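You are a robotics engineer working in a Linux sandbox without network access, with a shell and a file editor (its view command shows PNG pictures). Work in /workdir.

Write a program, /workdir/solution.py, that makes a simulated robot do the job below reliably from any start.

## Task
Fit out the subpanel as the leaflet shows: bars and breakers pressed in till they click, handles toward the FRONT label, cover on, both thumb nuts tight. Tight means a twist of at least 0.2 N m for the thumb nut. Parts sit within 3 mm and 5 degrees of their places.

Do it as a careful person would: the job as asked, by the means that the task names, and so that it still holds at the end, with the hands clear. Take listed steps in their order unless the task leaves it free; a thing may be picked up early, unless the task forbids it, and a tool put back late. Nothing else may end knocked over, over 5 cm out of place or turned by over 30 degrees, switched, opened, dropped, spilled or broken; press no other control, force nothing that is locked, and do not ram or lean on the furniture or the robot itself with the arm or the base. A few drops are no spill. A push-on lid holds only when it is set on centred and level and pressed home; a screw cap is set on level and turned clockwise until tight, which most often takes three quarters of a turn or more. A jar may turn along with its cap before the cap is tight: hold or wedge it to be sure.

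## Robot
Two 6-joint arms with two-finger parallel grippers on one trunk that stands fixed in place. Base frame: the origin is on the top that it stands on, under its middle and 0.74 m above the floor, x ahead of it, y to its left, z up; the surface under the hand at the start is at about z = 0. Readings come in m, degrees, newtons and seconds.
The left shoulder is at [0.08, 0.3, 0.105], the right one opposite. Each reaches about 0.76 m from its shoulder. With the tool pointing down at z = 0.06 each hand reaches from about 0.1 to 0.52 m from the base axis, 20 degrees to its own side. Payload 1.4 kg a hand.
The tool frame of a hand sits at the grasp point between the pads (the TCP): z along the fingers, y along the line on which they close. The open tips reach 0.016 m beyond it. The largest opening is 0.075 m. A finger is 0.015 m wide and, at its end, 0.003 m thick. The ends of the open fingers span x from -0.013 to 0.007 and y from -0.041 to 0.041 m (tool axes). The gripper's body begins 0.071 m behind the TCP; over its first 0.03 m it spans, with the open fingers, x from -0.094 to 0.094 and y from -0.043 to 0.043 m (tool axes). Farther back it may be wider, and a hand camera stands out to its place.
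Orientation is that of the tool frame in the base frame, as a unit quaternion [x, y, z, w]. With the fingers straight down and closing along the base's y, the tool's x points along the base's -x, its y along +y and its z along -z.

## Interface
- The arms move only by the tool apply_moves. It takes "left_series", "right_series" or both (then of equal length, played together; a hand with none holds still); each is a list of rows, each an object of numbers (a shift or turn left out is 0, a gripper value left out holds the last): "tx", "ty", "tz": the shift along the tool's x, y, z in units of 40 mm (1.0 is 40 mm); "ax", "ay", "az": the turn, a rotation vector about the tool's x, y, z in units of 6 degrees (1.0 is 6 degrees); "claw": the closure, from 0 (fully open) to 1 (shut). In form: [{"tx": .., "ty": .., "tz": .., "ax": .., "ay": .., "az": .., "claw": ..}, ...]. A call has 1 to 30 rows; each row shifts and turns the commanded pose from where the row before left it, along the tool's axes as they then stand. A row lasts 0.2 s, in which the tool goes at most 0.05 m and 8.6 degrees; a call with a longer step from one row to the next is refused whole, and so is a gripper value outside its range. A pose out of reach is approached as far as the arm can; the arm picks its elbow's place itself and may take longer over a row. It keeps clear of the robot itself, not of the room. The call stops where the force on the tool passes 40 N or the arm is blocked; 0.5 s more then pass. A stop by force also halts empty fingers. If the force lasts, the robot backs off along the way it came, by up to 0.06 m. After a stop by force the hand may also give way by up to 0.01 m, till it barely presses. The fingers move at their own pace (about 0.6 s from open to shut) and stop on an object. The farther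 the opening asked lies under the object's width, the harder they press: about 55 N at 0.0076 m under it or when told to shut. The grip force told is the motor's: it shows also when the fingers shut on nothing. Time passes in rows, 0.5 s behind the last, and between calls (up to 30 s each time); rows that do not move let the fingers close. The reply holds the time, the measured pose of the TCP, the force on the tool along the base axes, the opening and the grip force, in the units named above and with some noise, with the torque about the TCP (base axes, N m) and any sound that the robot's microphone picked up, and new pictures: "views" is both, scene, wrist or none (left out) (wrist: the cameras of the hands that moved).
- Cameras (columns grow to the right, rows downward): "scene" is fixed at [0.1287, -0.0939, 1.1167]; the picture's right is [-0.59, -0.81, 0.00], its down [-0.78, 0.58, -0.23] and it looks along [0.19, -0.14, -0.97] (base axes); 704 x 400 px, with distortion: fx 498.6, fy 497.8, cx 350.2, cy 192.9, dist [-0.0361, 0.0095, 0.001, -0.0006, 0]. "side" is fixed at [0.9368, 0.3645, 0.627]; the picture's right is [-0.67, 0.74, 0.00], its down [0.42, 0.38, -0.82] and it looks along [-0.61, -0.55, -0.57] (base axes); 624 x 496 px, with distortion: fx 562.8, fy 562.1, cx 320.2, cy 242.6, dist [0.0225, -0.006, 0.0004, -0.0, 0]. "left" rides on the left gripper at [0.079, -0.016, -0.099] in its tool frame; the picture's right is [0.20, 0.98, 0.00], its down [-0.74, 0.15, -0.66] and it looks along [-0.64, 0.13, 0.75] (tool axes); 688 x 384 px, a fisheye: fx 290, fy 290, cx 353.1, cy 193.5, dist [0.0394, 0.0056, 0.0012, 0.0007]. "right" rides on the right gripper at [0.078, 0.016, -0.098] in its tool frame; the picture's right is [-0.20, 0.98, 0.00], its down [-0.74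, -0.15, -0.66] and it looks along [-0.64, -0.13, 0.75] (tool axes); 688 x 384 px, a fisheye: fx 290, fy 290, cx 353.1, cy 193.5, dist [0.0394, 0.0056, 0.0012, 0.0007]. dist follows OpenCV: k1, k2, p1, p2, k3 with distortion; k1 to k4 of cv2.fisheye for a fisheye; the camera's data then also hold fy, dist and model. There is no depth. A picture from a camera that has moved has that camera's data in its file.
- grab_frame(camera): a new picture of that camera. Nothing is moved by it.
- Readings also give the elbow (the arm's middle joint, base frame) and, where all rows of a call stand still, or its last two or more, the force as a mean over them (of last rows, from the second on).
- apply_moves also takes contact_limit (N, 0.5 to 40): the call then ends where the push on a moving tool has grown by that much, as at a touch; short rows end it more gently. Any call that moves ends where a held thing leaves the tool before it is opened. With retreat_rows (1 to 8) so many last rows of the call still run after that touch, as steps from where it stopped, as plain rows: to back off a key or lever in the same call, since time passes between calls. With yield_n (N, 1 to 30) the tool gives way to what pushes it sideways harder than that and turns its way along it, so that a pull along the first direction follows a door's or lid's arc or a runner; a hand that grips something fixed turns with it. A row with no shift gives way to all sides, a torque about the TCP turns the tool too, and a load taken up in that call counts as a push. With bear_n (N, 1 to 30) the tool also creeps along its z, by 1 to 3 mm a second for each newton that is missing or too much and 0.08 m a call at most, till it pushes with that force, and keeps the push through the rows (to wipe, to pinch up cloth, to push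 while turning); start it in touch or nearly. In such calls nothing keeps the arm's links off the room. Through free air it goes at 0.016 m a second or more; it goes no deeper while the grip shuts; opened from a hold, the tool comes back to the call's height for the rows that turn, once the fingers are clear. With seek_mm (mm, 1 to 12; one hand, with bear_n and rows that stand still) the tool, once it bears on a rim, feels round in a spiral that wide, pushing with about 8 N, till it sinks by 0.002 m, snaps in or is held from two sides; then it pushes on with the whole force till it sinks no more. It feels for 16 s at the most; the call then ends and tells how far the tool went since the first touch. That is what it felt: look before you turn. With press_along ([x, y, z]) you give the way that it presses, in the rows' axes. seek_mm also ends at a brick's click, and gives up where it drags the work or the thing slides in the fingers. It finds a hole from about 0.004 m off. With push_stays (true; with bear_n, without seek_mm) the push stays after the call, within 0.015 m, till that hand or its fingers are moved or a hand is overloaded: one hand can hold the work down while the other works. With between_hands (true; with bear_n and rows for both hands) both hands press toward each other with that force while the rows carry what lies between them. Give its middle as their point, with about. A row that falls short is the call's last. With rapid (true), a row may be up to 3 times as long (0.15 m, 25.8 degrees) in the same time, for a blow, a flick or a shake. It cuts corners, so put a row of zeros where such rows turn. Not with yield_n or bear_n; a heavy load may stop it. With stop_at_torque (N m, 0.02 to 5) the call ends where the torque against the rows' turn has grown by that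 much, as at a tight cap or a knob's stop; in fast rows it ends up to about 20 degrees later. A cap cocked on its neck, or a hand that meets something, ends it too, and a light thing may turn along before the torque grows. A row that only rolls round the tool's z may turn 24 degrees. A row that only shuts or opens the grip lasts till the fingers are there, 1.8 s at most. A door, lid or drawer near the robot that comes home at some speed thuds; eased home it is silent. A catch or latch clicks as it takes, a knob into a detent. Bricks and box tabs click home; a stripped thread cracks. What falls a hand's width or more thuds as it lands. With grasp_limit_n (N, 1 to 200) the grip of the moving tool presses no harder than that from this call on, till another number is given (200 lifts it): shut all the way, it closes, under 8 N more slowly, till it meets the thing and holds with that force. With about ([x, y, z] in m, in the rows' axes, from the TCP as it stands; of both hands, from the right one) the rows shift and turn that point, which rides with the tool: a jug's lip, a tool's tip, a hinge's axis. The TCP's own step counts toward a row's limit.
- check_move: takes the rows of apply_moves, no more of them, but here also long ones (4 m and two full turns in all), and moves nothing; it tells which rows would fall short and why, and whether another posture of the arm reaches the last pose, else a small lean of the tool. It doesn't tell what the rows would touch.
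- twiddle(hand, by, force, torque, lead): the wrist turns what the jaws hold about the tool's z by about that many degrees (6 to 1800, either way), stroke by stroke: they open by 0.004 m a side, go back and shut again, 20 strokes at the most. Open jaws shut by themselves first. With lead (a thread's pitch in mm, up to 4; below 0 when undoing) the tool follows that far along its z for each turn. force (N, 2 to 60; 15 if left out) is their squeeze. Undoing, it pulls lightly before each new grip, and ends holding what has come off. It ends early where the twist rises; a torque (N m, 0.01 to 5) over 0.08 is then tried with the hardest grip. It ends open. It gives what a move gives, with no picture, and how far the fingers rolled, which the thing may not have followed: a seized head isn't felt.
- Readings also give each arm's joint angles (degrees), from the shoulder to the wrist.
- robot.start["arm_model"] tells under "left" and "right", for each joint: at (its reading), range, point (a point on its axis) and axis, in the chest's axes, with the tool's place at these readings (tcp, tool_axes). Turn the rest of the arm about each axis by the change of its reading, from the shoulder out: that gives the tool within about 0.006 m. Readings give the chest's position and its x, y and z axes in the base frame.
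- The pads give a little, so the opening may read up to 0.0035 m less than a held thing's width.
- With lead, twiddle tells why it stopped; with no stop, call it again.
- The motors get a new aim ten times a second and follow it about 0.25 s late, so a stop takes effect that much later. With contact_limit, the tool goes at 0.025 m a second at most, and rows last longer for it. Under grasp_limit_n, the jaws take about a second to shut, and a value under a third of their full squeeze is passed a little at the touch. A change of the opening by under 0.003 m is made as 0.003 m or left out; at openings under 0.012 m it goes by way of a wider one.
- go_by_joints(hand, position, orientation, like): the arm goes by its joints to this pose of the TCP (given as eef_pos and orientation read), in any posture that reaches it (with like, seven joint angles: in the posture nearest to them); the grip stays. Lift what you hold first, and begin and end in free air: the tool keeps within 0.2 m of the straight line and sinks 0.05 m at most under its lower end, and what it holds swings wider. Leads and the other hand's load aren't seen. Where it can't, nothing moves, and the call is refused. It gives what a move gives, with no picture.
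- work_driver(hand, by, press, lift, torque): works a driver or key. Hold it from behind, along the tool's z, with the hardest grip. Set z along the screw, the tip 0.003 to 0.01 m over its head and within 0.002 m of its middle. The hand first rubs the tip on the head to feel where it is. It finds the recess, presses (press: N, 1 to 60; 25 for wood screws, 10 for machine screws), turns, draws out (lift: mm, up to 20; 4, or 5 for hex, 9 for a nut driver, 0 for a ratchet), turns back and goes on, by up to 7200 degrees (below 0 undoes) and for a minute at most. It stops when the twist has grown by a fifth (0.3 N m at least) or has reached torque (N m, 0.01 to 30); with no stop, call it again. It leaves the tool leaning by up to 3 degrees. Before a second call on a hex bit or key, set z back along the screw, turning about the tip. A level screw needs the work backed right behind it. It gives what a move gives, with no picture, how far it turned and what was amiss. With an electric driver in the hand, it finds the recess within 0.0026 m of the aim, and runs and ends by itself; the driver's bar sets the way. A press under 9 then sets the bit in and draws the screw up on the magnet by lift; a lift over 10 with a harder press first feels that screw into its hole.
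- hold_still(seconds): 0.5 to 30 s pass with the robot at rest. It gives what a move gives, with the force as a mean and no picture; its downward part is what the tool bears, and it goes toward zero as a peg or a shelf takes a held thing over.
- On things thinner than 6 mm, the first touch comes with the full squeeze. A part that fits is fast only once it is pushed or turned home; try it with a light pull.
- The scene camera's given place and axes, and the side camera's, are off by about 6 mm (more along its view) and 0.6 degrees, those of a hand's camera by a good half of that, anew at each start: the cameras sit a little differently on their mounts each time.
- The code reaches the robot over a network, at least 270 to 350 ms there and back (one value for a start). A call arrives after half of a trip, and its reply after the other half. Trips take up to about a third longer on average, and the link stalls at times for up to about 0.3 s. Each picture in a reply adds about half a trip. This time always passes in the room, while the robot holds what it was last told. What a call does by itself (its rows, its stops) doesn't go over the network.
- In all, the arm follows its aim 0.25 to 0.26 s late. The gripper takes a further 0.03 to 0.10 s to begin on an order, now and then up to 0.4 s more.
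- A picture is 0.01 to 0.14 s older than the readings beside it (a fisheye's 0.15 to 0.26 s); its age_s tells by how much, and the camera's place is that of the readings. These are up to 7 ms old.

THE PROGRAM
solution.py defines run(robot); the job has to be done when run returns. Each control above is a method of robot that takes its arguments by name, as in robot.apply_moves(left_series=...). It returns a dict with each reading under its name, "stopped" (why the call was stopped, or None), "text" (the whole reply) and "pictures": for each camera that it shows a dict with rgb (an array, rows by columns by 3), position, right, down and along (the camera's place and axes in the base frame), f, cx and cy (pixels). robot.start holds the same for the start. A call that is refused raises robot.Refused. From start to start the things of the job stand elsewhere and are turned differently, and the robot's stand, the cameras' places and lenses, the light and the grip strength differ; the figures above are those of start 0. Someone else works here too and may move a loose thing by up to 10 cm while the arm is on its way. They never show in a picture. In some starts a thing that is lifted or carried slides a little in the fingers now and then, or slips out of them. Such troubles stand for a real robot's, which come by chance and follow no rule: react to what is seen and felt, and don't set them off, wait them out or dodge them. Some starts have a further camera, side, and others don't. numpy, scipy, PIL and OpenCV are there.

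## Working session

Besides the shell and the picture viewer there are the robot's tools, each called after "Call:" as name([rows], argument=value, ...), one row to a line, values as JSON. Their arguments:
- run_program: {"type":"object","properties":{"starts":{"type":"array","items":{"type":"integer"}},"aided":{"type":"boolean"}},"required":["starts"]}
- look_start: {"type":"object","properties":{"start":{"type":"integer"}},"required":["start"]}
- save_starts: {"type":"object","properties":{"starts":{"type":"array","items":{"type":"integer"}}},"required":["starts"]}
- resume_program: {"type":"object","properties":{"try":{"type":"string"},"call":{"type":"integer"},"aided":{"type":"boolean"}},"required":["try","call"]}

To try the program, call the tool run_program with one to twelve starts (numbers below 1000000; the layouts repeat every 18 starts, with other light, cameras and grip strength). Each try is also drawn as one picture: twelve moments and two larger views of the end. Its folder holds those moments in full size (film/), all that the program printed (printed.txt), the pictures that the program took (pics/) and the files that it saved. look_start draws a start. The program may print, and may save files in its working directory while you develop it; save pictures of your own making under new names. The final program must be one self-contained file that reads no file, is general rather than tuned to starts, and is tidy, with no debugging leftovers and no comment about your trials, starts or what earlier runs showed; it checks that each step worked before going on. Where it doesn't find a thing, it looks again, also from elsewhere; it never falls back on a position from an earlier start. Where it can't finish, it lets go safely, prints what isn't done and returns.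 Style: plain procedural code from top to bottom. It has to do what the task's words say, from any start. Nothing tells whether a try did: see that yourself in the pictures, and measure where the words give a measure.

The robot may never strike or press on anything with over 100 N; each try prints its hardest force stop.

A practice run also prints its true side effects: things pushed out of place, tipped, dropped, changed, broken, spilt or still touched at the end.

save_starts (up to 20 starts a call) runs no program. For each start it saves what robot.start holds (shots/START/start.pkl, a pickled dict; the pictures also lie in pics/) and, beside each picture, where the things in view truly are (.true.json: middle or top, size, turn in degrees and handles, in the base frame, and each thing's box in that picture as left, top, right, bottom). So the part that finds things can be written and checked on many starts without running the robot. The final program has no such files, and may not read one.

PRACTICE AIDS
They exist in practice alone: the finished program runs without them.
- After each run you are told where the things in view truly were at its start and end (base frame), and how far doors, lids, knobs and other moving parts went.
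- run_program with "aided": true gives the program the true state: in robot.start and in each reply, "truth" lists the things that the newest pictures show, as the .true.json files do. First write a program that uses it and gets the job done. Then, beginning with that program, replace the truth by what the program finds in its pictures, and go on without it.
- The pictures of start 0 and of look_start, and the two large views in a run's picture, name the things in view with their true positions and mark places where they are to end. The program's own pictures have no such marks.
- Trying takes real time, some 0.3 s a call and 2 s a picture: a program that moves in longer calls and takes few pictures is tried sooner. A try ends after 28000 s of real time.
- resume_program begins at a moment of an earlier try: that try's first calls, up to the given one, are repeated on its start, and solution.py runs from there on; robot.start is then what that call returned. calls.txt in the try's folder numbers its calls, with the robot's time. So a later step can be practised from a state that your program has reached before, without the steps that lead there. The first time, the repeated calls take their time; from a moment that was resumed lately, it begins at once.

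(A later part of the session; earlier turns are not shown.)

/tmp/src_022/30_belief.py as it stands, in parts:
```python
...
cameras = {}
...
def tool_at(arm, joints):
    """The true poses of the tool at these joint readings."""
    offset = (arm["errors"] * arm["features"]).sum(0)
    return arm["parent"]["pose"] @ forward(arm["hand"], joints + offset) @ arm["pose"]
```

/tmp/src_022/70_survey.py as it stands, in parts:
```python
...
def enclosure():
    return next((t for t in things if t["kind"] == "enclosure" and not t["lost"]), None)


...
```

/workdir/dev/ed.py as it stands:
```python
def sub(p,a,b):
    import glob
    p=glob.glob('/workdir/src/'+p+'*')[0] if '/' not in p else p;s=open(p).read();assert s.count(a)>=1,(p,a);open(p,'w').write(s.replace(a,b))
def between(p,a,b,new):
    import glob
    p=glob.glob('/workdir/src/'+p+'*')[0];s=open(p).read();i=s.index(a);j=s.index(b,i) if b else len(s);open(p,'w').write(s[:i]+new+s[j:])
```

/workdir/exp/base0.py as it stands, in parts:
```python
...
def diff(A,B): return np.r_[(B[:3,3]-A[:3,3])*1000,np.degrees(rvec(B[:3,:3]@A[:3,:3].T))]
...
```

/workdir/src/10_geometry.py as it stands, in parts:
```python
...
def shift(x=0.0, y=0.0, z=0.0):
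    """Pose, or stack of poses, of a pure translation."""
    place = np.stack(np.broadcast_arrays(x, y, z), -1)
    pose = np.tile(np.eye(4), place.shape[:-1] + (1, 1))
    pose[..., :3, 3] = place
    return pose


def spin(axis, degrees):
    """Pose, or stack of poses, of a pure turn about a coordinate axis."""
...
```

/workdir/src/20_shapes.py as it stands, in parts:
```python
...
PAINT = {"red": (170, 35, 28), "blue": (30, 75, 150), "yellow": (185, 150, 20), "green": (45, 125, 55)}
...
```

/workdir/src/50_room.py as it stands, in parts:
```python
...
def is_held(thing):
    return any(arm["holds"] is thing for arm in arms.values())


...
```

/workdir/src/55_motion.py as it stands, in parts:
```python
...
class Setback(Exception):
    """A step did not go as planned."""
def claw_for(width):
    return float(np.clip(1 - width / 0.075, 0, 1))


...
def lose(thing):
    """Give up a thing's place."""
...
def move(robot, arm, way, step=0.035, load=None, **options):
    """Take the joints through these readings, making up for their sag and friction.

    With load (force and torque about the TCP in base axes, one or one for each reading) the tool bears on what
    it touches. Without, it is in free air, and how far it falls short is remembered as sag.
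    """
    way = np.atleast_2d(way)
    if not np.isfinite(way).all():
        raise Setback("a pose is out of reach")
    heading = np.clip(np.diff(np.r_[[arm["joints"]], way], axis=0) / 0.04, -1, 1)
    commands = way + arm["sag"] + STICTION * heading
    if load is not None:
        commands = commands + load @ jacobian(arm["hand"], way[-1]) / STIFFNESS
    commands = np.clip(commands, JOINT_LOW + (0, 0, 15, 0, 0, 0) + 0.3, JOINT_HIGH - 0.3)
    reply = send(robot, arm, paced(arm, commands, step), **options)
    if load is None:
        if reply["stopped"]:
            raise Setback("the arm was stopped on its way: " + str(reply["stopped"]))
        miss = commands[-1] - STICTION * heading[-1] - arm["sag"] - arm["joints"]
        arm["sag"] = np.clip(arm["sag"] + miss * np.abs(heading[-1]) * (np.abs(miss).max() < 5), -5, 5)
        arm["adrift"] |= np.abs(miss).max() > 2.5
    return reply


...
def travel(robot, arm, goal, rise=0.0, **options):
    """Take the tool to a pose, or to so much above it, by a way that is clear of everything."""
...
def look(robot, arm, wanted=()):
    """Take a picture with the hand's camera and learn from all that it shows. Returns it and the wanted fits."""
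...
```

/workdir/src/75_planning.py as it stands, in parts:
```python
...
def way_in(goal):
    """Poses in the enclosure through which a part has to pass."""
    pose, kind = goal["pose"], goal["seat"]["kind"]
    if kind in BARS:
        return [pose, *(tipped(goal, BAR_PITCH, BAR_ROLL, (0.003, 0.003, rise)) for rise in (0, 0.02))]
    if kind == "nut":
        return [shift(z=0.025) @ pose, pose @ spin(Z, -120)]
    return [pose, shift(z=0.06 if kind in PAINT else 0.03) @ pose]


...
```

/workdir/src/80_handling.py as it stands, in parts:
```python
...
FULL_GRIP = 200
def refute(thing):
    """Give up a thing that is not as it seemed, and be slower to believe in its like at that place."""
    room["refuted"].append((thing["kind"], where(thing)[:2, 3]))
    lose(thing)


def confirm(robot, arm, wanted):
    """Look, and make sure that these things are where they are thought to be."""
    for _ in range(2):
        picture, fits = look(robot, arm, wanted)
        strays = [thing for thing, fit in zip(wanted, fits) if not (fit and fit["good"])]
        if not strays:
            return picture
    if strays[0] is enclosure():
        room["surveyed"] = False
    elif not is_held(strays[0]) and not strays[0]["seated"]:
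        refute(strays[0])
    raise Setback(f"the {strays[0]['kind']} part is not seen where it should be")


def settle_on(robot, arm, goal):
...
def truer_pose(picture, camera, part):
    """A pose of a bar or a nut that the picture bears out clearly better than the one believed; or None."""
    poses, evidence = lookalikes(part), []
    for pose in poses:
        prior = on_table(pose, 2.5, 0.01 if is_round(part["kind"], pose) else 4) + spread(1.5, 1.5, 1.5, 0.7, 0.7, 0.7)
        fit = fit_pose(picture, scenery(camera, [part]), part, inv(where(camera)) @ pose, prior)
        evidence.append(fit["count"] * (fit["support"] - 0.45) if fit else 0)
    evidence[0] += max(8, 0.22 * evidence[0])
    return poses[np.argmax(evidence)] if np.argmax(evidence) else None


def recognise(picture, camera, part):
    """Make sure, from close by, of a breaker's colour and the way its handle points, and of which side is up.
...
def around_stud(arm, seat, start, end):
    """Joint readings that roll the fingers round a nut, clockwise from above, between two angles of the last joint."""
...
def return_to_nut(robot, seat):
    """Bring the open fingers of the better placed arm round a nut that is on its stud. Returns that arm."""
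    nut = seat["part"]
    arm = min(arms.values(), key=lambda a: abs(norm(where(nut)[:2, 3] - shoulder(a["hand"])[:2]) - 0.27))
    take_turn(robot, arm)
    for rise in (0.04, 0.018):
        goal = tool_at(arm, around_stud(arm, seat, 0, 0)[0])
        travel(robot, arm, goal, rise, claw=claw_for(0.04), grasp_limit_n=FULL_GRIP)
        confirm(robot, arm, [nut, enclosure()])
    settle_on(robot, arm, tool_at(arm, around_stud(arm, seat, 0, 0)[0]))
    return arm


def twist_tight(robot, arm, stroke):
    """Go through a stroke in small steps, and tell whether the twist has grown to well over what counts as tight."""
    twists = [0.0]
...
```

```bash
cd /workdir && rm -rf src_bak_032 && cp -r src src_bak_032 && cat > /tmp/e1.py <<'EOF'
exec(open('/workdir/dev/ed.py').read())
sub('75_', '''        return [shift(z=0.025) @ pose, pose @ spin(Z, -120)]
''', '''        return [shift(z=0.025) @ pose, *(pose @ spin(Z, -np.arange(30.0, 121, 30)))]
''')
sub('55_', '''    if not np.isfinite(way).all():
        raise Setback("a pose is out of reach")
    heading = np.clip(np.diff(np.r_[[arm["joints"]], way], axis=0) / 0.04, -1, 1)
''', '''    strides = np.diff(np.r_[[arm["joints"]], way], axis=0)
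    if not (np.abs(strides) < 90).all():
        raise Setback("a pose is out of reach")
    heading = np.clip(strides / 0.04, -1, 1)
''')
sub('80_', '''    elif not is_held(strays[0]) and not strays[0]["seated"]:
        refute(strays[0])
''', '''    elif not is_held(strays[0]) and not strays[0]["seated"]:
        if strays[0]["kind"] not in PAINT:
            recognise(picture, cameras[arm["hand"]], strays[0])
        refute(strays[0])
''')
sub('80_', '''    evidence[0] += max(8, 0.22 * evidence[0])
''', '''    evidence[0] = max(8, evidence[0] + 8, 1.22 * evidence[0])
''')
sub('80_', '''    for rise in (0.04, 0.018):
        goal = tool_at(arm, around_stud(arm, seat, 0, 0)[0])
        travel(robot, arm, goal, rise, claw=claw_for(0.04), grasp_limit_n=FULL_GRIP)
        confirm(robot, arm, [nut, enclosure()])
''', '''    for rise in (0.04, 0.018):
        goal = tool_at(arm, around_stud(arm, seat, 0, 0)[0])
        travel(robot, arm, goal, rise, claw=claw_for(0.04), grasp_limit_n=FULL_GRIP)
        confirm(robot, arm, [enclosure()])
        fit = look(robot, arm, [nut])[1][0]
        if not fit or fit["support"] < 0.25:
            seat["part"], nut["seated"] = None, False
            lose(nut)
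            raise Setback("a nut is no longer on its stud")
''')
EOF
python /tmp/e1.py; cat /tmp/a.txt /tmp/b.txt; cat src/70_survey.py
```

```text
032:75 182
031:64 105
031:65 181
# ---------------------------------------------------------------- surveying the table

PARKED = np.array([130.0, 10.0, 78.0, 65.0, 0.0, 0.0])
UNSEEN_HEIGHT = 0.15


def parked_joints(arm):
    return PARKED * (SIDE[arm["hand"]], 1, 1, 1, 1, 1)


def is_parked(arm):
    return np.abs(arm["joints"] - parked_joints(arm)).max() < 15


def park(robot, arm):
    """Fold an arm up and swing it aside, out of the other's way and out of the scene camera's sight."""
    if not is_parked(arm):
        travel(robot, arm, tool_at(arm, parked_joints(arm)))


def take_turn(robot, arm):
    """Clear the table for one arm."""
    for other in arms.values():
        if other is not arm:
            park(robot, other)


def map_feet():
    """The heights of the robot's own fixed parts: the camera's mast and the arms' feet."""
    feet = [pillar(POLE, 0.058, 0.11), pillar(POLE - (0.01, 0), 0.03, 0.6)]
    for hand in SIDE:
        feet += [pillar(shoulder(hand)[:2], 0.03, 0.14),
                 box((0, 90), 300 * SIDE[hand] + np.array([-105, 105]), (0, 12), BLACK)["points"]]
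    return draw_blocks(feet)


def off_table(spots, shown, bare):
    """Which columns of the map lie beyond the table's ends: outward from where a broad strip shows no table."""
    shown, y = shown & (np.abs(spots[..., X] - 0.2) < 0.25), spots[0, :, Y]
    floor = (shown.sum(0) * CELL > 0.2) & ((shown & bare).sum(0) < 0.1 * shown.sum(0)) & (np.abs(y) > 0.41)
    floor = cv2.morphologyEx(np.uint8(floor[None]), cv2.MORPH_OPEN, np.ones((1, round(0.07 / CELL)), np.uint8))[0] > 0
    return (y < y[floor & (y < 0)].max(initial=-1) + 0.03) | (y > y[floor & (y > 0)].min(initial=1) - 0.03)


def map_clutter(view):
    """Heights to keep above: over what the scene picture shows but no known thing explains."""
    spots = MAP_CORNER + CELL * np.stack(np.indices(MAP_SIZE), -1)
    numbers = pixel_numbers(view, np.pad(spots, ((0, 0), (0, 0), (0, 1))))
    shown, known = view["shown"][numbers], (view["body"] >= 0)[numbers]
    bare = known | (misfit(view["seen"], np.multiply(TABLE, 1.3)) < 0.3)[numbers]
    odd = (np.maximum(view["odd"], busy(view))[numbers] > 0.75) & (spots[..., X] > 0.07)
    odd &= (widen(known.astype(np.uint8), 0.014) == 0) & ~off_table(spots, shown, bare)
    _, pieces, sizes, _ = cv2.connectedComponentsWithStats(odd.astype(np.uint8))
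    areas = sizes[:, cv2.CC_STAT_AREA] * CELL ** 2
    shadows = np.isin(np.arange(len(areas)), pieces[widen(known.astype(np.uint8), 0.02) > 0]) & (not missing_kinds())
    odd &= (areas > np.where(shadows, 12e-4, 1.5e-4))[pieces]
    solid_parts = 1 - widen(1 - widen(odd.astype(np.uint8), 0.026), 0.026)
    inward = cv2.distanceTransform(solid_parts, cv2.DIST_L2, 3) * CELL
    heights = np.minimum(0.09 + 1.5 * inward, 0.3) * solid_parts
    unseen = ~shown * np.select([spots[..., X] > 0.25, spots[..., X] > 0.15], [UNSEEN_HEIGHT, 0.035])
    room["fixed"] = np.max([heights, unseen, map_feet()], 0).astype(np.float32)
    _, _, sizes, middles = cv2.connectedComponentsWithStats(solid_parts)
    view["specks"] = MAP_CORNER + CELL * middles[sizes[:, 2:4].max(1) * CELL < 0.13, ::-1]


def overview(robot):
    """Park both arms and take in the whole table from the scene camera."""
    for arm in arms.values():
        park(robot, arm)
    picture = robot.grab_frame(camera="scene")["pictures"]["scene"]
    for thing in things:
        fit = not thing["lost"] and sight(picture, cameras["scene"], thing)
        if thing is enclosure() and not (fit and fit["good"]) and "cover" not in missing_kinds():
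            lose(thing)
    view = compare(picture, cameras["scene"])
    find(view, ["enclosure"], places_around((0.35, 0), (0.3, 0.65), 0.01))
    find(view, ["cover"], places_around((0.35, 0), (0.3, 0.65), 0.005))
    map_clutter(view)
    return view


def viewpoint(arm, place, roll):
    """A clear pose of the tool that aims at a place from about a hand's length, as upright as can be; or None."""
    points = load_points(arm, 0.075)
    outward = place[:2] - shoulder(arm["hand"])[:2]
    heading = spin(Z, np.degrees(np.arctan2(outward[1], outward[0])))
    leans, turns, gaps = map(np.ravel, np.meshgrid(np.arange(0.0, 56, 4), (0, -30, 30, -60, 60), (0.11, 0.14, 0.18)))
    poses = shift(*place[:2], 0.02) @ heading @ spin(Y, -leans) @ spin(Z, roll + turns) @ DOWN @ shift(z=-gaps)
    joints = joints_for(arm, poses)
    clear = headroom(widen(height_map(), 0.025), poses, points) > 0.015
    clear &= self_clearance(arm, joints, points) > 0.02
    cost = np.where(clear & (room_in_joints(joints) > 2), leans + np.abs(turns) / 3 + 200 * gaps, np.inf)
    return poses[cost.argmin()] if np.isfinite(cost.min()) else None


def visit(robot, arm, place, roll):
    """Take a picture of a place with a hand's camera; None if the arm can't get there."""
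    pose = viewpoint(arm, place, roll)
    if pose is None or find_way(arm, pose) is None:
        return None
    take_turn(robot, arm)
    travel(robot, arm, pose, claw=None if arm["holds"] else 0.0)
    return look(robot, arm)[0]


def view_of(robot, place, roll):
    """A view of a place from the camera of the nearest hand that can get there, or None."""
    for arm in sorted(arms.values(), key=lambda a: norm(place - shoulder(a["hand"])[:2])):
        picture = visit(robot, arm, place, roll)
        if picture:
            return compare(picture, cameras[arm["hand"]])
    return None


def inspect(robot, place, roll):
    """Look for missing things on the table around a place."""
    view = view_of(robot, place, roll)
    if view:
        find(view, missing_kinds(), places_around(place, 0.15, 0.004))


def recover(robot, whole, part, place):
    """Look from all sides for a lost part that may lie on or against other things around a place."""
    for _ in range(2):
        keep_above(place, 0.15)
        views = [whole]
        for view in filter(None, (view_of(robot, place, roll) for roll in (0, 70, -70, 130, -130))):
            views.append({key: view[key] for key in ("picture", "eye", "size", "shown", "depth", "seen", "odd")})
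        pose, score = likeliest_pose(views, part, place)
        if len(views) > 2 and score > (1.0 if part["kind"] == "nut" else 0.5) + 0.1 * times_refuted(part["kind"], pose):
            reset_frame(part, None, pose, TUMBLED)
            part.update(lost=False, fallen=True)
        if not part["lost"] or norm(pose[:2, 3] - place) < 0.04:
            return
        place = pose[:2, 3]


def calibrate(robot):
    """Let each arm see the enclosure from three sides, which tells the filter how that arm errs."""
    for hand, arm in arms.items():
        for along, roll in ((0.1, 0), (0.05, 60), (0.12, -60)):
            visit(robot, arm, transform(where(enclosure()), (-SIDE[hand] * along, 0, 0)), roll)


def list_leads(view, comb):
    """Places worth a look, the likeliest first, each with the kind expected there or None.

    They are where the scene picture suggests a missing thing, where one was lost and, to comb the table, everywhere.
    """
    middle = where(enclosure())[:2, 3] if enclosure() else np.array([0.3, -0.1])
    guesses = all_guesses(view, missing_kinds(), places_around((0.33, 0), (0.28, 0.7), 0.005))
    last_seen = [(last_place(t), t["kind"]) for t in things if t["lost"] and not t["seated"]]
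    leads = [(g["pose"][:2, 3], g["kind"], g["score"]) for g in guesses]
    leads += [(place, None, 1.0) for place in view["specks"]] + [(place, kind, 0.2) for place, kind in last_seen]
    if comb:
        leads += [(place, None, 0.8 * ~view["shown"][pixel_numbers(view, [[*place, 0.0]])[0]])
                  for place in places_around(middle + (0.05, 0.06), (0.19, 0.42), 0.125)]
    doubts = [3 * max(norm(place - middle), 0.33) - score - any(norm(place - p) < 0.13 for p, _ in last_seen)
              + 0.5 * sum(norm(place - p) < 0.07 for p in room["in vain"]) for place, _, score in leads]
    return [leads[k][:2] for k in np.argsort(doubts)]


def survey(robot):
    """Find whatever is missing: follow the scene camera's leads with a hand's camera, then comb the table."""
    for part in loose_parts():
        part["lost"] = not is_held(part) and part["kind"] not in wanted_kinds()
    view = overview(robot)
    if enclosure() and not room["calibrated"]:
        calibrate(robot)
        room["calibrated"] = True
    for lap, roll in enumerate((0, 60, -60)):
        if not missing_kinds():
            break
        visited = []
        for place, kind in list_leads(view, comb=lap > 0):
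            missing, known = missing_kinds(), [where(part)[:2, 3] for part in loose_parts()]
            fresh = all(norm(place - p) > 0.07 for p in visited) and all(norm(place - p) > 0.03 for p in known)
            if fresh and len(visited) < 10 + 8 * lap and (kind in missing if kind else missing):
                inspect(robot, place, roll)
                visited.append(place)
                if len(loose_parts()) == len(known) and missing_kinds() == missing:
                    room["in vain"].append(place)
        for part in things:
            if part["lost"] and not part["seated"] and part["kind"] in missing_kinds() and enclosure():
                inside = transform(where(enclosure()), (0.18 * lap - 0.27, 0, 0))[:2]
                recover(robot, view, part, inside if lap else last_place(part))
        view = overview(robot)
    room["surveyed"] = True
```

```bash
cd /workdir && python dev/tv.py 032:87 | tail -40 | cut -c1-220
```

```text
032_start87 |0 SURVEY 69:real 356 |69 si0R >1 |93 br0L/6 >0 |125 bl0R >12 |155 re0R >11 |178 ye0R >10 |201 re0R >3 |224 bl0R >5 |251 ye0R >6 |275 re0R >t0 |291 re0R >4 |314 gr0R >t0 |330 gr0R >2 |358 bl0R >t0 |374 bl0R L
```

```bash
cd /workdir && python dev/tv.py 032:75 | fold -w 200; python dev/tv.py 032:75 1270-1345 | cut -c1-200
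```

```text
032_start75 |0 SURVEY 125:real 490 |125 br0L >0 |156 si1R LOST silver [ 550. -262.    5.] !163:silver is not seen |166 SURVEY 193:real 667 LOST silver [658. 151.  17.] !193:no that is due is found wit
hin rea |193 SURVEY 235:recover silver 6 score 0.24 up [-0.2 0.3 0.9] [613. -9. 40.] 248:recover silver 6 score 0.55 up [-0.1 0.3 0.9] [610. -42. 36.] 251:real 893 LOST silver [619. -43.  31.] !251:no
 that is due is found within rea |251 SURVEY 271:real 981 LOST silver [659. 151.  17.] !271:no that is due is found within rea |271 SURVEY 323:recover silver 6 score 0.27 up [-0.1 -0.5 -0.8] [608. -14
. 38.] 337:recover silver 6 score 0.54 up [-0.1 -0.5 -0.8] [607. -7. 41.] 340:real 1229 LOST silver [611.  -9.  52.] !340:no that is due is found within rea |340 SURVEY 353:real 1280 LOST silver [691.
 -60.   0.] !353:no that is due is found within rea |353 SURVEY 388:recover silver 1 score 0.85 up [-0.1 0.6 0.8] [659. -13. 31.] 400:recover silver 6 score 0.54 up [-0.0 -0.4 -0.9] [602. -41. 35.] 41
2:real 1491 |412 nu0L >t0 MAKESHIFT |430 si2L/18 LOST silver [644. 151.  14.] !439:silver is not seen |442 SURVEY 490:recover silver 6 score 0.37 up [0.1 0.7 -0.7] [647. -24. 39.] 504:recover silver 6
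 score 0.56 up [-0.2 0.6 0.7] [643. -47. 36.] 568:recover silver 6 score 0.32 up [-0.1 0.1 1.0] [261. 130. 29.] 578:recover silver 6 score 0.48 up [-0.0 -0.1 1.0] [288. 126. 41.] 606:real 2001 |606 si
1R >t4 |623 si4R >t0 |639 si0R >1 !674:silver bar did not click in >1 |694 re0R >9 |724 bl0R >12 |750 bl0R >8 |773 re0L >3 |808 re0L >4 |839 bl0L >5 |866 re0R >t0 |885 re0R >11 |919 gr0R >t0 |935 gr0L
 >2 |965 ye0L >t0 |981 ye0R >10 |1007 bl0R >t0 |1023 bl0R >7 |1049 ye2R >t2 |1065 ye2R >t0 |1081 ye0R >6 |1104 co0R >13 |1134 nu0R >15 1170:tighten |1236 nu0R LOST nut [ 434. -327.   26.] !1246:a has 
slipped out of fingers |1249 SURVEY 1256:real 3396 |1256 nu0R >14 1282:tighten !1468:a nut does not get tight 1480:tighten !1511:The subpanel is fitted out. END real 4114 cpu 672 t 4609

[1270] look nut 0.75/0.2/129 enc 0.85/0.4/1211
[1270] off [1.4 -0.5 -0.5 -0.1 -0.3 0.0]
[1273] look nut 0.79/0.3/130 enc 0.86/0.7/1258
[1273] off [1.5 -0.5 -3.6 -0.2 -0.9 0.2]
[1276] look nut 0.78/0.3/129 enc 0.87/0.4/1209
[1276] off [1.2 0.1 1.2 0.1 -0.3 -0.3]
[1278] bear [0 0 -4] F [-0.1 0.6 3.1] off [2.2 0.7 -2.2 -0.1 -0.4 0.4]
[1278] off [-0.5 -2.3 4.3 -0.3 0.3 0.4]
[1279] bear [0 0 -5] F [0.3 1.5 3.9] off [4.3 2.2 -3.4 0 -1.4 0.6]
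[1280] bear [0 0 3] F [-0.6 2.1 -5.7] off [3.6 1.5 -5.6 -0.4 -1 0.4]
[1280] off [-3.1 2.3 -1.6 0.4 1.2 -119.6]
[1280] off [-3.1 2.3 4.9 0.4 1.2 -119.6]
[1282] == tighten
[1284] look nut 0.75/3.5/167
[1286] twist 0 j6 -43.6 [-0.11 0.06 0.02] [0.1 3.3 2.7] w 0.0248 [[-150.5 -64.1 59.7]]
[1289] look nut 0.70/2.9/172
[1291] twist 0 j6 -43.5 [0.09 -0.12 0.04] [-1.9 -3.5 0.7] w 0.0248 [[-150.6 -64.2 59.5]]
[1294] look nut 0.76/2.9/186
[1296] twist 0 j6 -39.4 [0.07 01 0.04] [-1.3 -3.6 -0.8] w 0.0248 [[-150.8 -64.4 59.2]]
[1299] look nut 0.67/2.8/166
[1301] twist 0 j6 -40.1 [08 0.05 0.03] [-0.1 -1.8 1.2] w 0.025 [[-150.8 -64.4 59.0]]
[1304] look nut 0.73/2.8/183
[1306] twist 0 j6 -39.7 [01 02 0.01] [-0.4 1.1 1.6] w 0.0248 [[-150.8 -64.5 58.8]]
[1309] look nut 0.69/2.5/179
[1311] twist 0 j6 -40 [0 0 0.05] [-1.3 -3.2 -0.7] w 0.0248 [[-150.9 -64.5 58.6]]
[1314] look nut 0.69/2.3/179
[1316] twist 0 j6 -39.6 [0.09 -0.1 0.01] [-1.2 -3.4 0.4] w 0.0248 [[-150.9 -64.6 58.5]]
[1319] look nut 0.74/2.5/180
[1321] twist 0 j6 -39.5 [0.05 09 0.04] [-0.7 -3.4 -0.1] w 0.025 [[-150.9 -64.6 58.3]]
[1324] look nut 0.63/2.3/190
[1326] twist 0 j6 -39.8 [07 0.02 0.04] [-0.7 -2.9 -0.5] w 0.0252 [[-150.9 -64.7 58.0]]
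[1329] look nut 0.65/2.4/184
[1331] twist 0 j6 -39.6 [06 0.13 0.02] [-0.5 -4.4 0.0] w 0.0252 [[-151 -64.7 58.0]]
[1334] look nut 0.68/2.3/178
[1336] twist 0 j6 -39.7 [09 0.01 0.07] [-0.6 -3.4 0.2] w 0.0254 [[-151 -64.7 57.7]]
[1339] look nut 0.66/2.4/180
[1341] twist 0 j6 -39.7 [0.06 -0.14 0.02] [-1.2 -3.2 -0.2] w 0.0254 [[-151 -64.7 57.6]]
[1344] look nut 0.71/2.2/191
```

```bash
cd /workdir && python dev/tv.py 032:75 1345-1511 | cut -c1-170 | awk 'NR%2==0 || /==|!|Setback/' | tail -70; python dev/lg.py 032:75 1284,1344,1464,1482 "plain='both',cols=2,z=1.0"
```

```text
[1349] look nut 0.63/2.3/191
[1354] look nut 0.61/2.1/187
[1359] look nut 0.65/2.0/183
[1364] look nut 0.57/2.2/175
[1369] look nut 0.65/2.1/186
[1374] look nut 0.66/2.0/181
[1379] look nut 0.65/1.9/191
[1384] look nut 0.60/2.1/193
[1389] look nut 0.52/2.0/188
[1394] look nut 0.54/1.9/180
[1396] twist 0 j6 -89 [0.09 04 09] [0.3 1.7 1.7] w 0.025 [[-151 -64.6 56.1]]
[1402] twist 0 j6 -97.2 [0.21 07 0.02] [-1 -3.9 0.2] w 0.0248 [[-151 -64.6 55.9]]
[1404] twist 0 j6 -89.4 [-0.17 0.07 0.06] [0.1 -2 1.5] w 0.0248 [[-151 -64.6 55.9]]
[1406] twist 0 j6 -81.4 [0.24 -0.14 0.09] [-1 -3.8 0.6] w 0.0248 [[-151 -64.6 55.9]]
[1408] twist 0 j6 -74 [-0.14 0.07 0.02] [0 -1.5 0.9] w 0.0248 [[-151 -64.6 55.9]]
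[1410] twist 0 j6 -66.2 [-0.14 0.1 0.02] [-0.6 -1.8 -1.0] w 0.0248 [[-151 -64.6 55.9]]
[1412] twist 0 j6 -58.3 [0.07 06 0.06] [-1.5 -2.8 1.0] w 0.0248 [[-151 -64.6 55.9]]
[1416] look nut 0.55/1.8/198
[1418] twist 0 j6 -98.2 [0.05 07 01] [0.3 1.6 1.2] w 0.025 [[-151 -64.6 55.9]]
[1424] twist 0 j6 -97.3 [0.06 0.02 0.07] [-0.3 -1.9 0.6] w 0.0244 [[-151 -64.6 56.1]]
[1426] twist 0 j6 -89.3 [0.04 0.05 0.02] [0.6 -1.1 -0.5] w 0.0244 [[-151 -64.6 56.1]]
[1428] twist 0 j6 -81.3 [0.12 0.05 0.03] [1 -3.9 -0.8] w 0.0244 [[-151 -64.6 56.1]]
[1430] twist 0 j6 -73.8 [0.01 01 0.02] [0.7 0.3 -0.1] w 0.0244 [[-151 -64.6 56.1]]
[1432] twist 0 j6 -66.5 [0.19 -0.1 0.03] [-0.7 -1.8 -1.0] w 0.0244 [[-151 -64.6 56.1]]
[1434] twist 0 j6 -58.6 [0.11 -0.11 0.06] [-0.8 -2.3 -0.8] w 0.0244 [[-151 -64.6 56.1]]
[1438] look nut 0.64/1.7/180
[1443] look nut 0.64/1.7/197
[1448] look nut 0.56/1.7/182
[1450] twist 0 j6 -97.1 [04 0.01 05] [0.3 2.5 1.8] w 0.025 [[-151 -64.5 55.5]]
[1456] twist 0 j6 -96.9 [0.21 0.03 0.07] [0.6 -2 -0.8] w 0.0244 [[-151 -64.4 55.8]]
[1458] twist 0 j6 -89 [-0.22 0.05 0.02] [0.4 1.5 0.7] w 0.0244 [[-151 -64.4 55.8]]
[1460] twist 0 j6 -80.9 [0.32 02 0.05] [1 -3.7 -0.2] w 0.0244 [[-151 -64.4 55.8]]
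[1462] twist 0 j6 -73.5 [-0.1 0.16 0.06] [0.7 -1.2 0.8] w 0.0244 [[-151 -64.4 55.8]]
[1464] twist 0 j6 -65.6 [0.04 0.03 01] [0.9 0.5 0.6] w 0.0241 [[-151 -64.4 55.8]]
[1466] twist 0 j6 -58.4 [-0.13 0.05 0.02] [0.1 -1.7 0.0] w 0.0241 [[-151 -64.4 55.8]]
[1468] PRINT Setback: a nut does not get tight
[1468] == draw back
[1477] look nut 0.87/3.2/192 enc 0.61/2.1/1491
[1480] == tighten
[1484] twist 0 j6 85.8 [0.08 01 0.03] [3.3 -2.1 -0.1] w 0.025 [[-151.1 -63.8 56.4]]
[1489] >> stopped in row 24 (left hand): the torque grew by the amount asked; the commanded pose is now the measured one
[1493] look nut 0.93/2.3/202
[1496] twist 0 j6 -93.3 [0.13 0.22 0.14] [-1 -1.8 -0.2] w 0.0248 [[-151.2 -63.7 56.0]]
[1498] twist 0 j6 -85.3 [0.07 0.25 0.19] [-1.3 -0.4 0.1] w 0.0244 [[-151.2 -63.7 56.0]]
[1500] twist 0 j6 -77.8 [0.22 0.12 0.29] [-2 -2 -0.2] w 0.0241 [[-151.2 -63.7 56.0]]
[1502] twist 0 j6 -71.4 [0.12 0.15 0.33] [-1.4 -1 -1.0] w 0.0244 [[-151.2 -63.7 56.0]]
[1504] twist 0 j6 -64.2 [0.01 0.1 0.49] [-2.6 0.3 0.0] w 0.0244 [[-151.2 -63.7 56.0]]
[1505] off [-1.2 0.3 1 -0.1 0.6 0.0]
[1511] END real 4114 cpu 672 t 4609
```

View /workdir/v/m1.png

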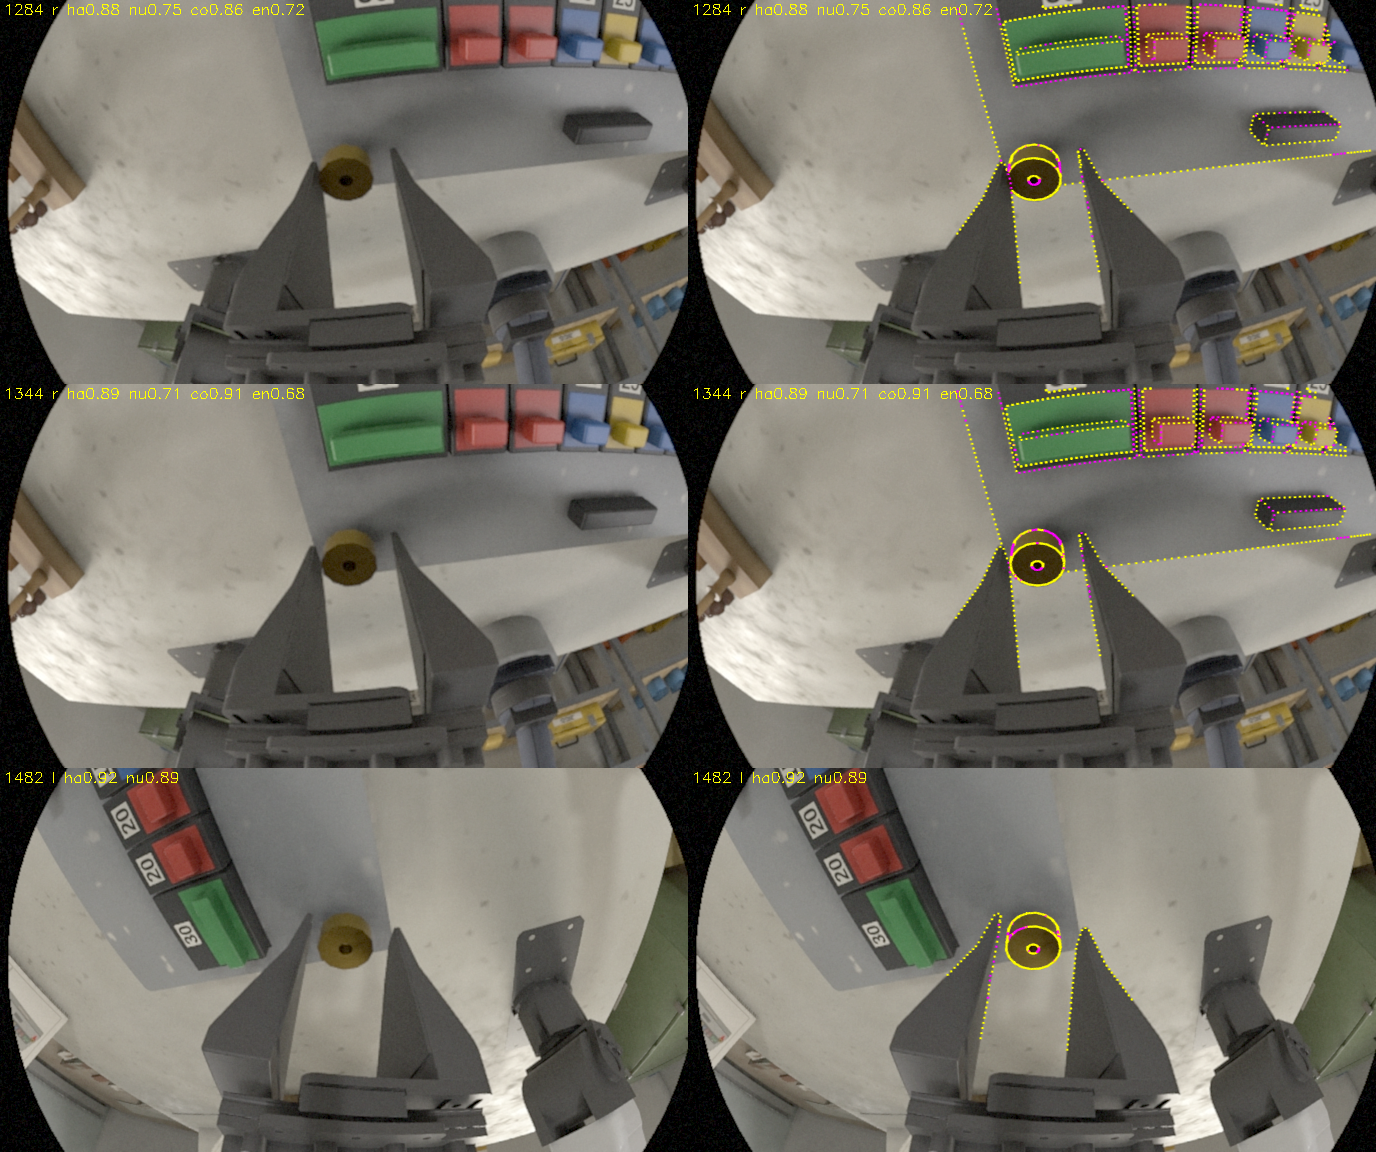

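```bash
cd /workdir && cat /tmp/a.txt /tmp/b.txt; cat exp/br5.py; python dev/tv.py 032:72 | fold -w 200
```

```text
032:75 182
031:64 105
031:65 181
031:66 271
import glob,re,numpy as np
for f in sorted(glob.glob('/workdir/runs/02[6-9]_*/trace.txt')+glob.glob('/workdir/runs/03*_*/trace.txt')):
    L=open(f).read().splitlines();i=0;who=''
    for i,l in enumerate(L):
        m=re.search(r'== (brass|silver) .* (left|right) (g\d+)',l)
        if m: who=m[1][:2]+m[2][0]+m[3]
        if re.search(r"bear \[-?4(.0)?, -?0(.0)?, -1",l):
            B=[x for x in L[i:i+9] if ' bear ' in x][:5];ok=any('snap' in x for x in L[i:i+9])
            O=[eval(x.split(' off ')[1]) for x in B];F=[eval(x.split(' F ')[1].split(' off')[0]) for x in B];sx=np.sign(eval(B[0].split('bear ')[1].split(' F')[0])[0])
            if len(O)<5: continue
            s=np.sign(O[3][0]) or 1
            print(f.split('/')[-2][:3]+':'+f.split('start')[1][:2],who,int(sx),'ok ' if ok else 'BAD','x',[round(s*o[0],1) for o in O[:4]],'z',[o[2] for o in O],'Fy',[round(sx*q[1],1) for q in F[:4]],'yaw',O[3][5])
032_start72 |0 SURVEY 60:real 365 |60 si0R/6 >1 !88:silver bar did not click in >1 !107:silver bar did not click in >1 !126:silver bar did not click in >1 !145:silver bar did not click in >1 |167 br0L
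 >t0 |187 br0R >0 LOST brass [182.  89.  98.] !199:a has slipped out of fingers |202 SURVEY 212:real 699 |212 br1L >t4 |230 br4R >t0 |249 br0R LOST brass [150. 122.  29.] !257:a has slipped out of fin
gers |260 SURVEY 270:real 813 |270 br0R >t0 |287 br0R >t0 |304 br0R >0 |329 ye0R >6 |356 bl0R >7 |384 re0R >9 |411 bl0R >8 |435 ye0R/6 >10 |459 re0L >t0 |479 re0R >11 |506 gr0R >t0 |522 gr0R >2 |550 b
l2R >t0 |567 bl0R >12 |591 re2L >t0 |609 re0R >4 |640 bl2R >t2 |656 bl2R >t0 |672 bl0R >5 |701 re2L >t2 |720 re2L >t0 |739 re0R >3 |766 co0R LOST cover [ 490. -207.    0.] !769:cover is not seen |772 
SURVEY 775:real 1872 |775 co0R >t0 |792 co0R >13 LOST cover [ 393. -215.  109.] !801:a has slipped out of fingers |804 SURVEY 838:recover cover 6 score 0.98 up [0.0 0.4 0.9] [ 431. -239. 41.] 840:real
 2014 |840 co0R/12 >13 |866 nu0R >15 892:tighten |965 nu0L/6 >14 995:tighten !1070:The subpanel is fitted out. END real 2778 cpu 331 t 2888
```

```bash
cd /workdir && cat src/20_shapes.py src/60_grasps.py
```

```text
# ---------------------------------------------------------------- shapes
# A part's frame: x to the right along the panel, y to the rear, z up from its underside.

TABLE, STEEL, SILVER, BLACK = (150, 146, 135), (122, 125, 132), (138, 140, 146), (42, 42, 44)
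WHITE, BRASS, COPPER, FINGER = (188, 183, 173), (125, 92, 25), (110, 45, 20), (62, 62, 63)
PAINT = {"red": (170, 35, 28), "blue": (30, 75, 150), "yellow": (185, 150, 20), "green": (45, 125, 55)}
SLOT_PITCH = 25.4
BREAKER_ROW = ("green", "red", "red", "blue", "yellow", "blue", "blue", "red", "yellow", "red", "blue")


def solid(corners, colour):
    """A convex solid from its corners."""
    points = np.array(corners, float) / 1000
    hull = ConvexHull(points)
    planes, face = np.unique(np.round(hull.equations, 5) + 0.0, axis=0, return_inverse=True)
    edges = {tuple(sorted(np.delete(triangle, k))) for i, triangle in enumerate(hull.simplices)
             for k in range(3) if face[i] != face[hull.neighbors[i, k]]}
    middle = (points.max(0) + points.min(0)) / 2
    return {"points": points, "planes": planes, "edges": points[np.array(sorted(edges))], "middle": middle,
            "radius": norm(points - middle, axis=1).max(), "colour": np.array(colour, float)}


def box(xs, ys, zs, colour):
    return solid(list(itertools.product(xs, ys, zs)), colour)


def circle(radius, corners):
    angles = np.arange(corners) * 2 * np.pi / corners
    return radius * np.c_[np.cos(angles), np.sin(angles)]


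def post(x, y, radius, zs, colour, corners=12):
    return solid([(x + a, y + b, z) for a, b in circle(radius, corners) for z in zs], colour)


def assemble(solids):
    """A shape made of convex solids, with the arrays that drawing it needs."""
    points = np.concatenate([s["points"] for s in solids])
    middle = (points.max(0) + points.min(0)) / 2
    return {"solids": solids, "points": points, "middle": middle, "radius": norm(points - middle, axis=1).max(),
            "edges": np.concatenate([s["edges"] for s in solids]),
            "owner": np.concatenate([[k] * len(s["edges"]) for k, s in enumerate(solids)]),
            "middles": np.array([s["middle"] for s in solids]), "radii": np.array([s["radius"] for s in solids])}


def enclosure_shape():
    solids = [box((-167, 167), (-84, 84), (0, 4.4), (68, 68, 70)),
              box((-157, 157), (-37.5, 37.5), (4.4, 10), BLACK),
              box((-152, 152), (-53.7, -45), (4.4, 4.6), (100, 97, 92))]
    for k in range(12):
        x = (k - 5.5) * SLOT_PITCH
        solids.append(box((x - 1.1, x + 1.1), (-9, 9), (10, 20.3), COPPER))
    rail = ((37.5, 4.4), (37.5, 17.1), (39.5, 21.8), (44, 21.8), (44, 4.4))
    for s, colour in ((-1, (50, 150, 70)), (1, WHITE)):
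        solids += [box((-168, 168), (s * 82.1, s * 84.9), (0, 52), STEEL),
                   box((s * 165.2, s * 168), (-84.9, 84.9), (0, 52), STEEL),
                   solid([(x, s * y, z) for x in (-157.8, 157.8) for y, z in rail], BLACK),
                   post(s * 150, s * 64, 7.4, (4.4, 52), STEEL),
                   post(s * 150, s * 64, 3.1, (52, 66), SILVER)]
        for end in (-1, 1):
            x, y = s * 30 + end * 36.3, s * 62
            length = (x - 8.4, x + 8.4)
            solids += [box(length, (y - 8.7, y + 8.7), (4.4, 30.2), colour),
                       box((x + end * 4, x + end * 8.4), (y - 8.7, y + 8.7), (30.2, 35), colour),
                       box(length, (y - 8.7, y - 5.3), (30.2, 35), colour),
                       box(length, (y + 5.3, y + 8.7), (30.2, 35), colour)]
    return assemble(solids)


def breaker_shape(colour):
    slots = (-SLOT_PITCH / 2, SLOT_PITCH / 2) if colour == "green" else (0.0,)
    extra = slots[-1]
    half = 11.8 + extra
    walls = [[(-half, 13), (-half, 2), (2 - half, 0)]]
    for x in slots:
        walls += [[(x + s * 1.5, 13), (x + s * 1.5, 2.5), (x + s * 3, 0)] for s in (-1, 1)]
    walls.append([(half, 13), (half, 2), (half - 2, 0)])
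    feet = [solid([(x, y, z) for x, z in a + b for y in (-37, 37)], BLACK) for a, b in zip(walls[::2], walls[1::2])]
    return assemble(feet + [box((-half, half), (-37, 37), (13, 40), BLACK),
                            box((-half, half), (-21.9, 21.9), (40, 56.1), BLACK),
                            box((-10.5 - extra, 10.5 + extra), (-19.2, 5.5), (56.1, 56.4), PAINT[colour]),
                            box((-7 - extra, 7 + extra), (-14.6, -6.2), (56.1, 65.8), PAINT[colour]),
                            box((-7.5, 7.5), (7.8, 18.7), (56.1, 56.4), WHITE)])


def bar_shape(metal, screws):
    solids = [box((-40, 40), (-4.9, 4.9), (0, 14.5), metal)]
    for x in np.arange(-3, 4) * 11.1:
        solids += [post(x, 0, 3.2, (14.5, 16.5), screws, 8),
                   solid([(x + a, y, 6.3 + b) for a, b in circle(2.05, 8) for y in (-5, 5)], (25, 25, 25))]
    return assemble(solids)


def cover_shape():
    solids = []
    for s in (-1, 1):
        solids += [box((-170, 170), (s * 23.1, s * 87), (0, 3), STEEL),
                   box((s * 154, s * 170), (-23.1, 23.1), (0, 3), STEEL),
                   box((-29.2, 29.2), (s * 52.6, s * 63.6), (3, 17.8), BLACK)]
    return assemble(solids)


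def nut_shape():
    return assemble([post(0, 0, 12.55, (4.5, 16), BRASS, 18), post(0, 0, 7, (0, 4.5), BRASS),
                     post(0, 0, 2.7, (-0.1, 16.1), (20, 15, 5))])


# Sections of a finger in the tool frame: z, the span in x, and the span in y from its pad outward.
FINGER_SECTIONS = ((15.6, (-5.4, 6.5), (0.0, 2.7)), (-9.0, (-26.2, 6.2), (0.5, 7.1)),
                   (-43.5, (-58.7, 6.8), (3.2, 20.6)), (-60.0, (-94.0, 7.5), (3.2, 24.0)))


def gripper_shape(width):
    solids = [box((-94, 12), (-66, 66), (-95, -57), FINGER)]
    for s in (-1, 1):
        sections = [[(x, s * (500 * width + y), z) for x in xs for y in ys] for z, xs, ys in FINGER_SECTIONS]
        solids += [solid(a + b, FINGER) for a, b in zip(sections, sections[1:])]
    return assemble(solids)


SHAPES = {"enclosure": enclosure_shape(), "cover": cover_shape(), "nut": nut_shape(),
          "brass": bar_shape(BRASS, PAINT["green"]), "silver": bar_shape(SILVER, SILVER),
          **{colour: breaker_shape(colour) for colour in PAINT}}


# ---------------------------------------------------------------- grasps and seats

FINGERTIP = 0.0156
BARS = ("brass", "silver")


def depths_inside(shape, points):
    """How deep each point lies in a shape; negative outside."""
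    return np.max([-(points @ s["planes"][:, :3].T + s["planes"][:, 3]).max(-1) for s in shape["solids"]], 0)


def grasps_about(kind, pinch, width, tilts, depths, final=-1):
    """Grasps that close along the y axis of a frame in the part, tilted about it, each as deep as it may go.

    Those tilted by no more than final will do to set the part into its seat.
    """
    grasps, opening = [], min(width + 0.017, 0.075)
    fingers = hand_points("right", opening)
    for tilt, flip in itertools.product(tilts, (0, 180)):
        for depth in depths if abs(tilt) < 20 or kind in PAINT else depths[-1:]:
            pose = pinch @ spin(Y, tilt) @ spin(Z, flip) @ DOWN @ shift(z=depth / 1000 - FINGERTIP)
            if depths_inside(SHAPES[kind], transform(pose, fingers)).max() < -0.0019:
                grasps.append({"pose": pose, "width": width, "opening": opening, "final": abs(tilt) <= final,
                               "steep": abs(tilt) > 15})
                break
    return grasps


def grasps_for(kind):
    steep = [s * t for s in (-1, 1) for t in (10, 20, 30, 36, 42, 48, 55)]
    if kind in PAINT:
        width = 2 * SHAPES[kind]["points"][:, X].max()
        nose = grasps_about(kind, shift(z=0.0505), 0.044, [0, *steep, -70, 70, -90, 90], (8, 7, 6, 5, 4), 0)
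        for grasp in nose[:2]:  # higher and off the middle, so that the fingers' flare clears the next breaker
            grasp["pose"] = grasp["pose"] @ shift(0.0035, 0, -0.0015)
        flanks = grasps_about(kind, shift(z=0.03) @ spin(Z, 90), width, range(-180, 180, 45), (6,))
        for s, (y, height) in itertools.product((-1, 1), ((0.014, 0.056), (0.0315, 0.04), (-0.0315, 0.04))):
            pinch = shift(s * (width / 2 - 0.0118), y, height / 2) @ spin(X, 90) @ spin(Y, s * 90)
            flanks += grasps_about(kind, pinch, height, (0, -25, 25), (5,))
        return nose + flanks
    if kind == "nut":
        return (grasps_about(kind, shift(z=0.01), 0.025, (0, -12, 12, -24, 24, -48, 48, -90, 90), (5, 3), 0)
                + grasps_about(kind, shift(z=0.01), 0.025, (-138, 138, 180), (0,)))
    if kind == "cover":
        return [grasp for y in (-0.0585, 0.0585)
                for grasp in grasps_about(kind, shift(0, y, 0.011), 0.012, (0,), (5,), 0)]
    return (grasps_about(kind, shift(z=0.009), 0.01, [0, *steep, -140, 140, 180], (4, 2), 30)
            + grasps_about(kind, shift(0.0055, 0, 0.0082) @ spin(X, 90), 0.0165,
                           [side + t for side in (0, 180) for t in (0, *steep)], (3, 0)))


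def list_seats():
    """Where each part belongs in the enclosure, in the order of the leaflet's steps."""
    places = [("brass", 0, shift(-0.03, -0.062, 0.0302)), ("silver", 0, shift(0.03, 0.062, 0.0302))]
    slots = 0
    for colour in BREAKER_ROW:
        wide = 2 if colour == "green" else 1
        places.append((colour, 1, shift((slots + wide / 2 - 6) * SLOT_PITCH / 1000, 0, 0.01)))
        slots += wide
    places += [("cover", 2, shift(z=0.052)), *(("nut", 3, shift(s * 0.15, s * 0.064, 0.055)) for s in (-1, 1))]
    return [{"kind": kind, "step": step, "pose": pose, "part": None, "done": False, "failures": []}
            for kind, step, pose in places]


GRASPS = {kind: [{**grasp, "number": number} for number, grasp in enumerate(grasps_for(kind))]
          for kind in SHAPES if kind != "enclosure"}
```

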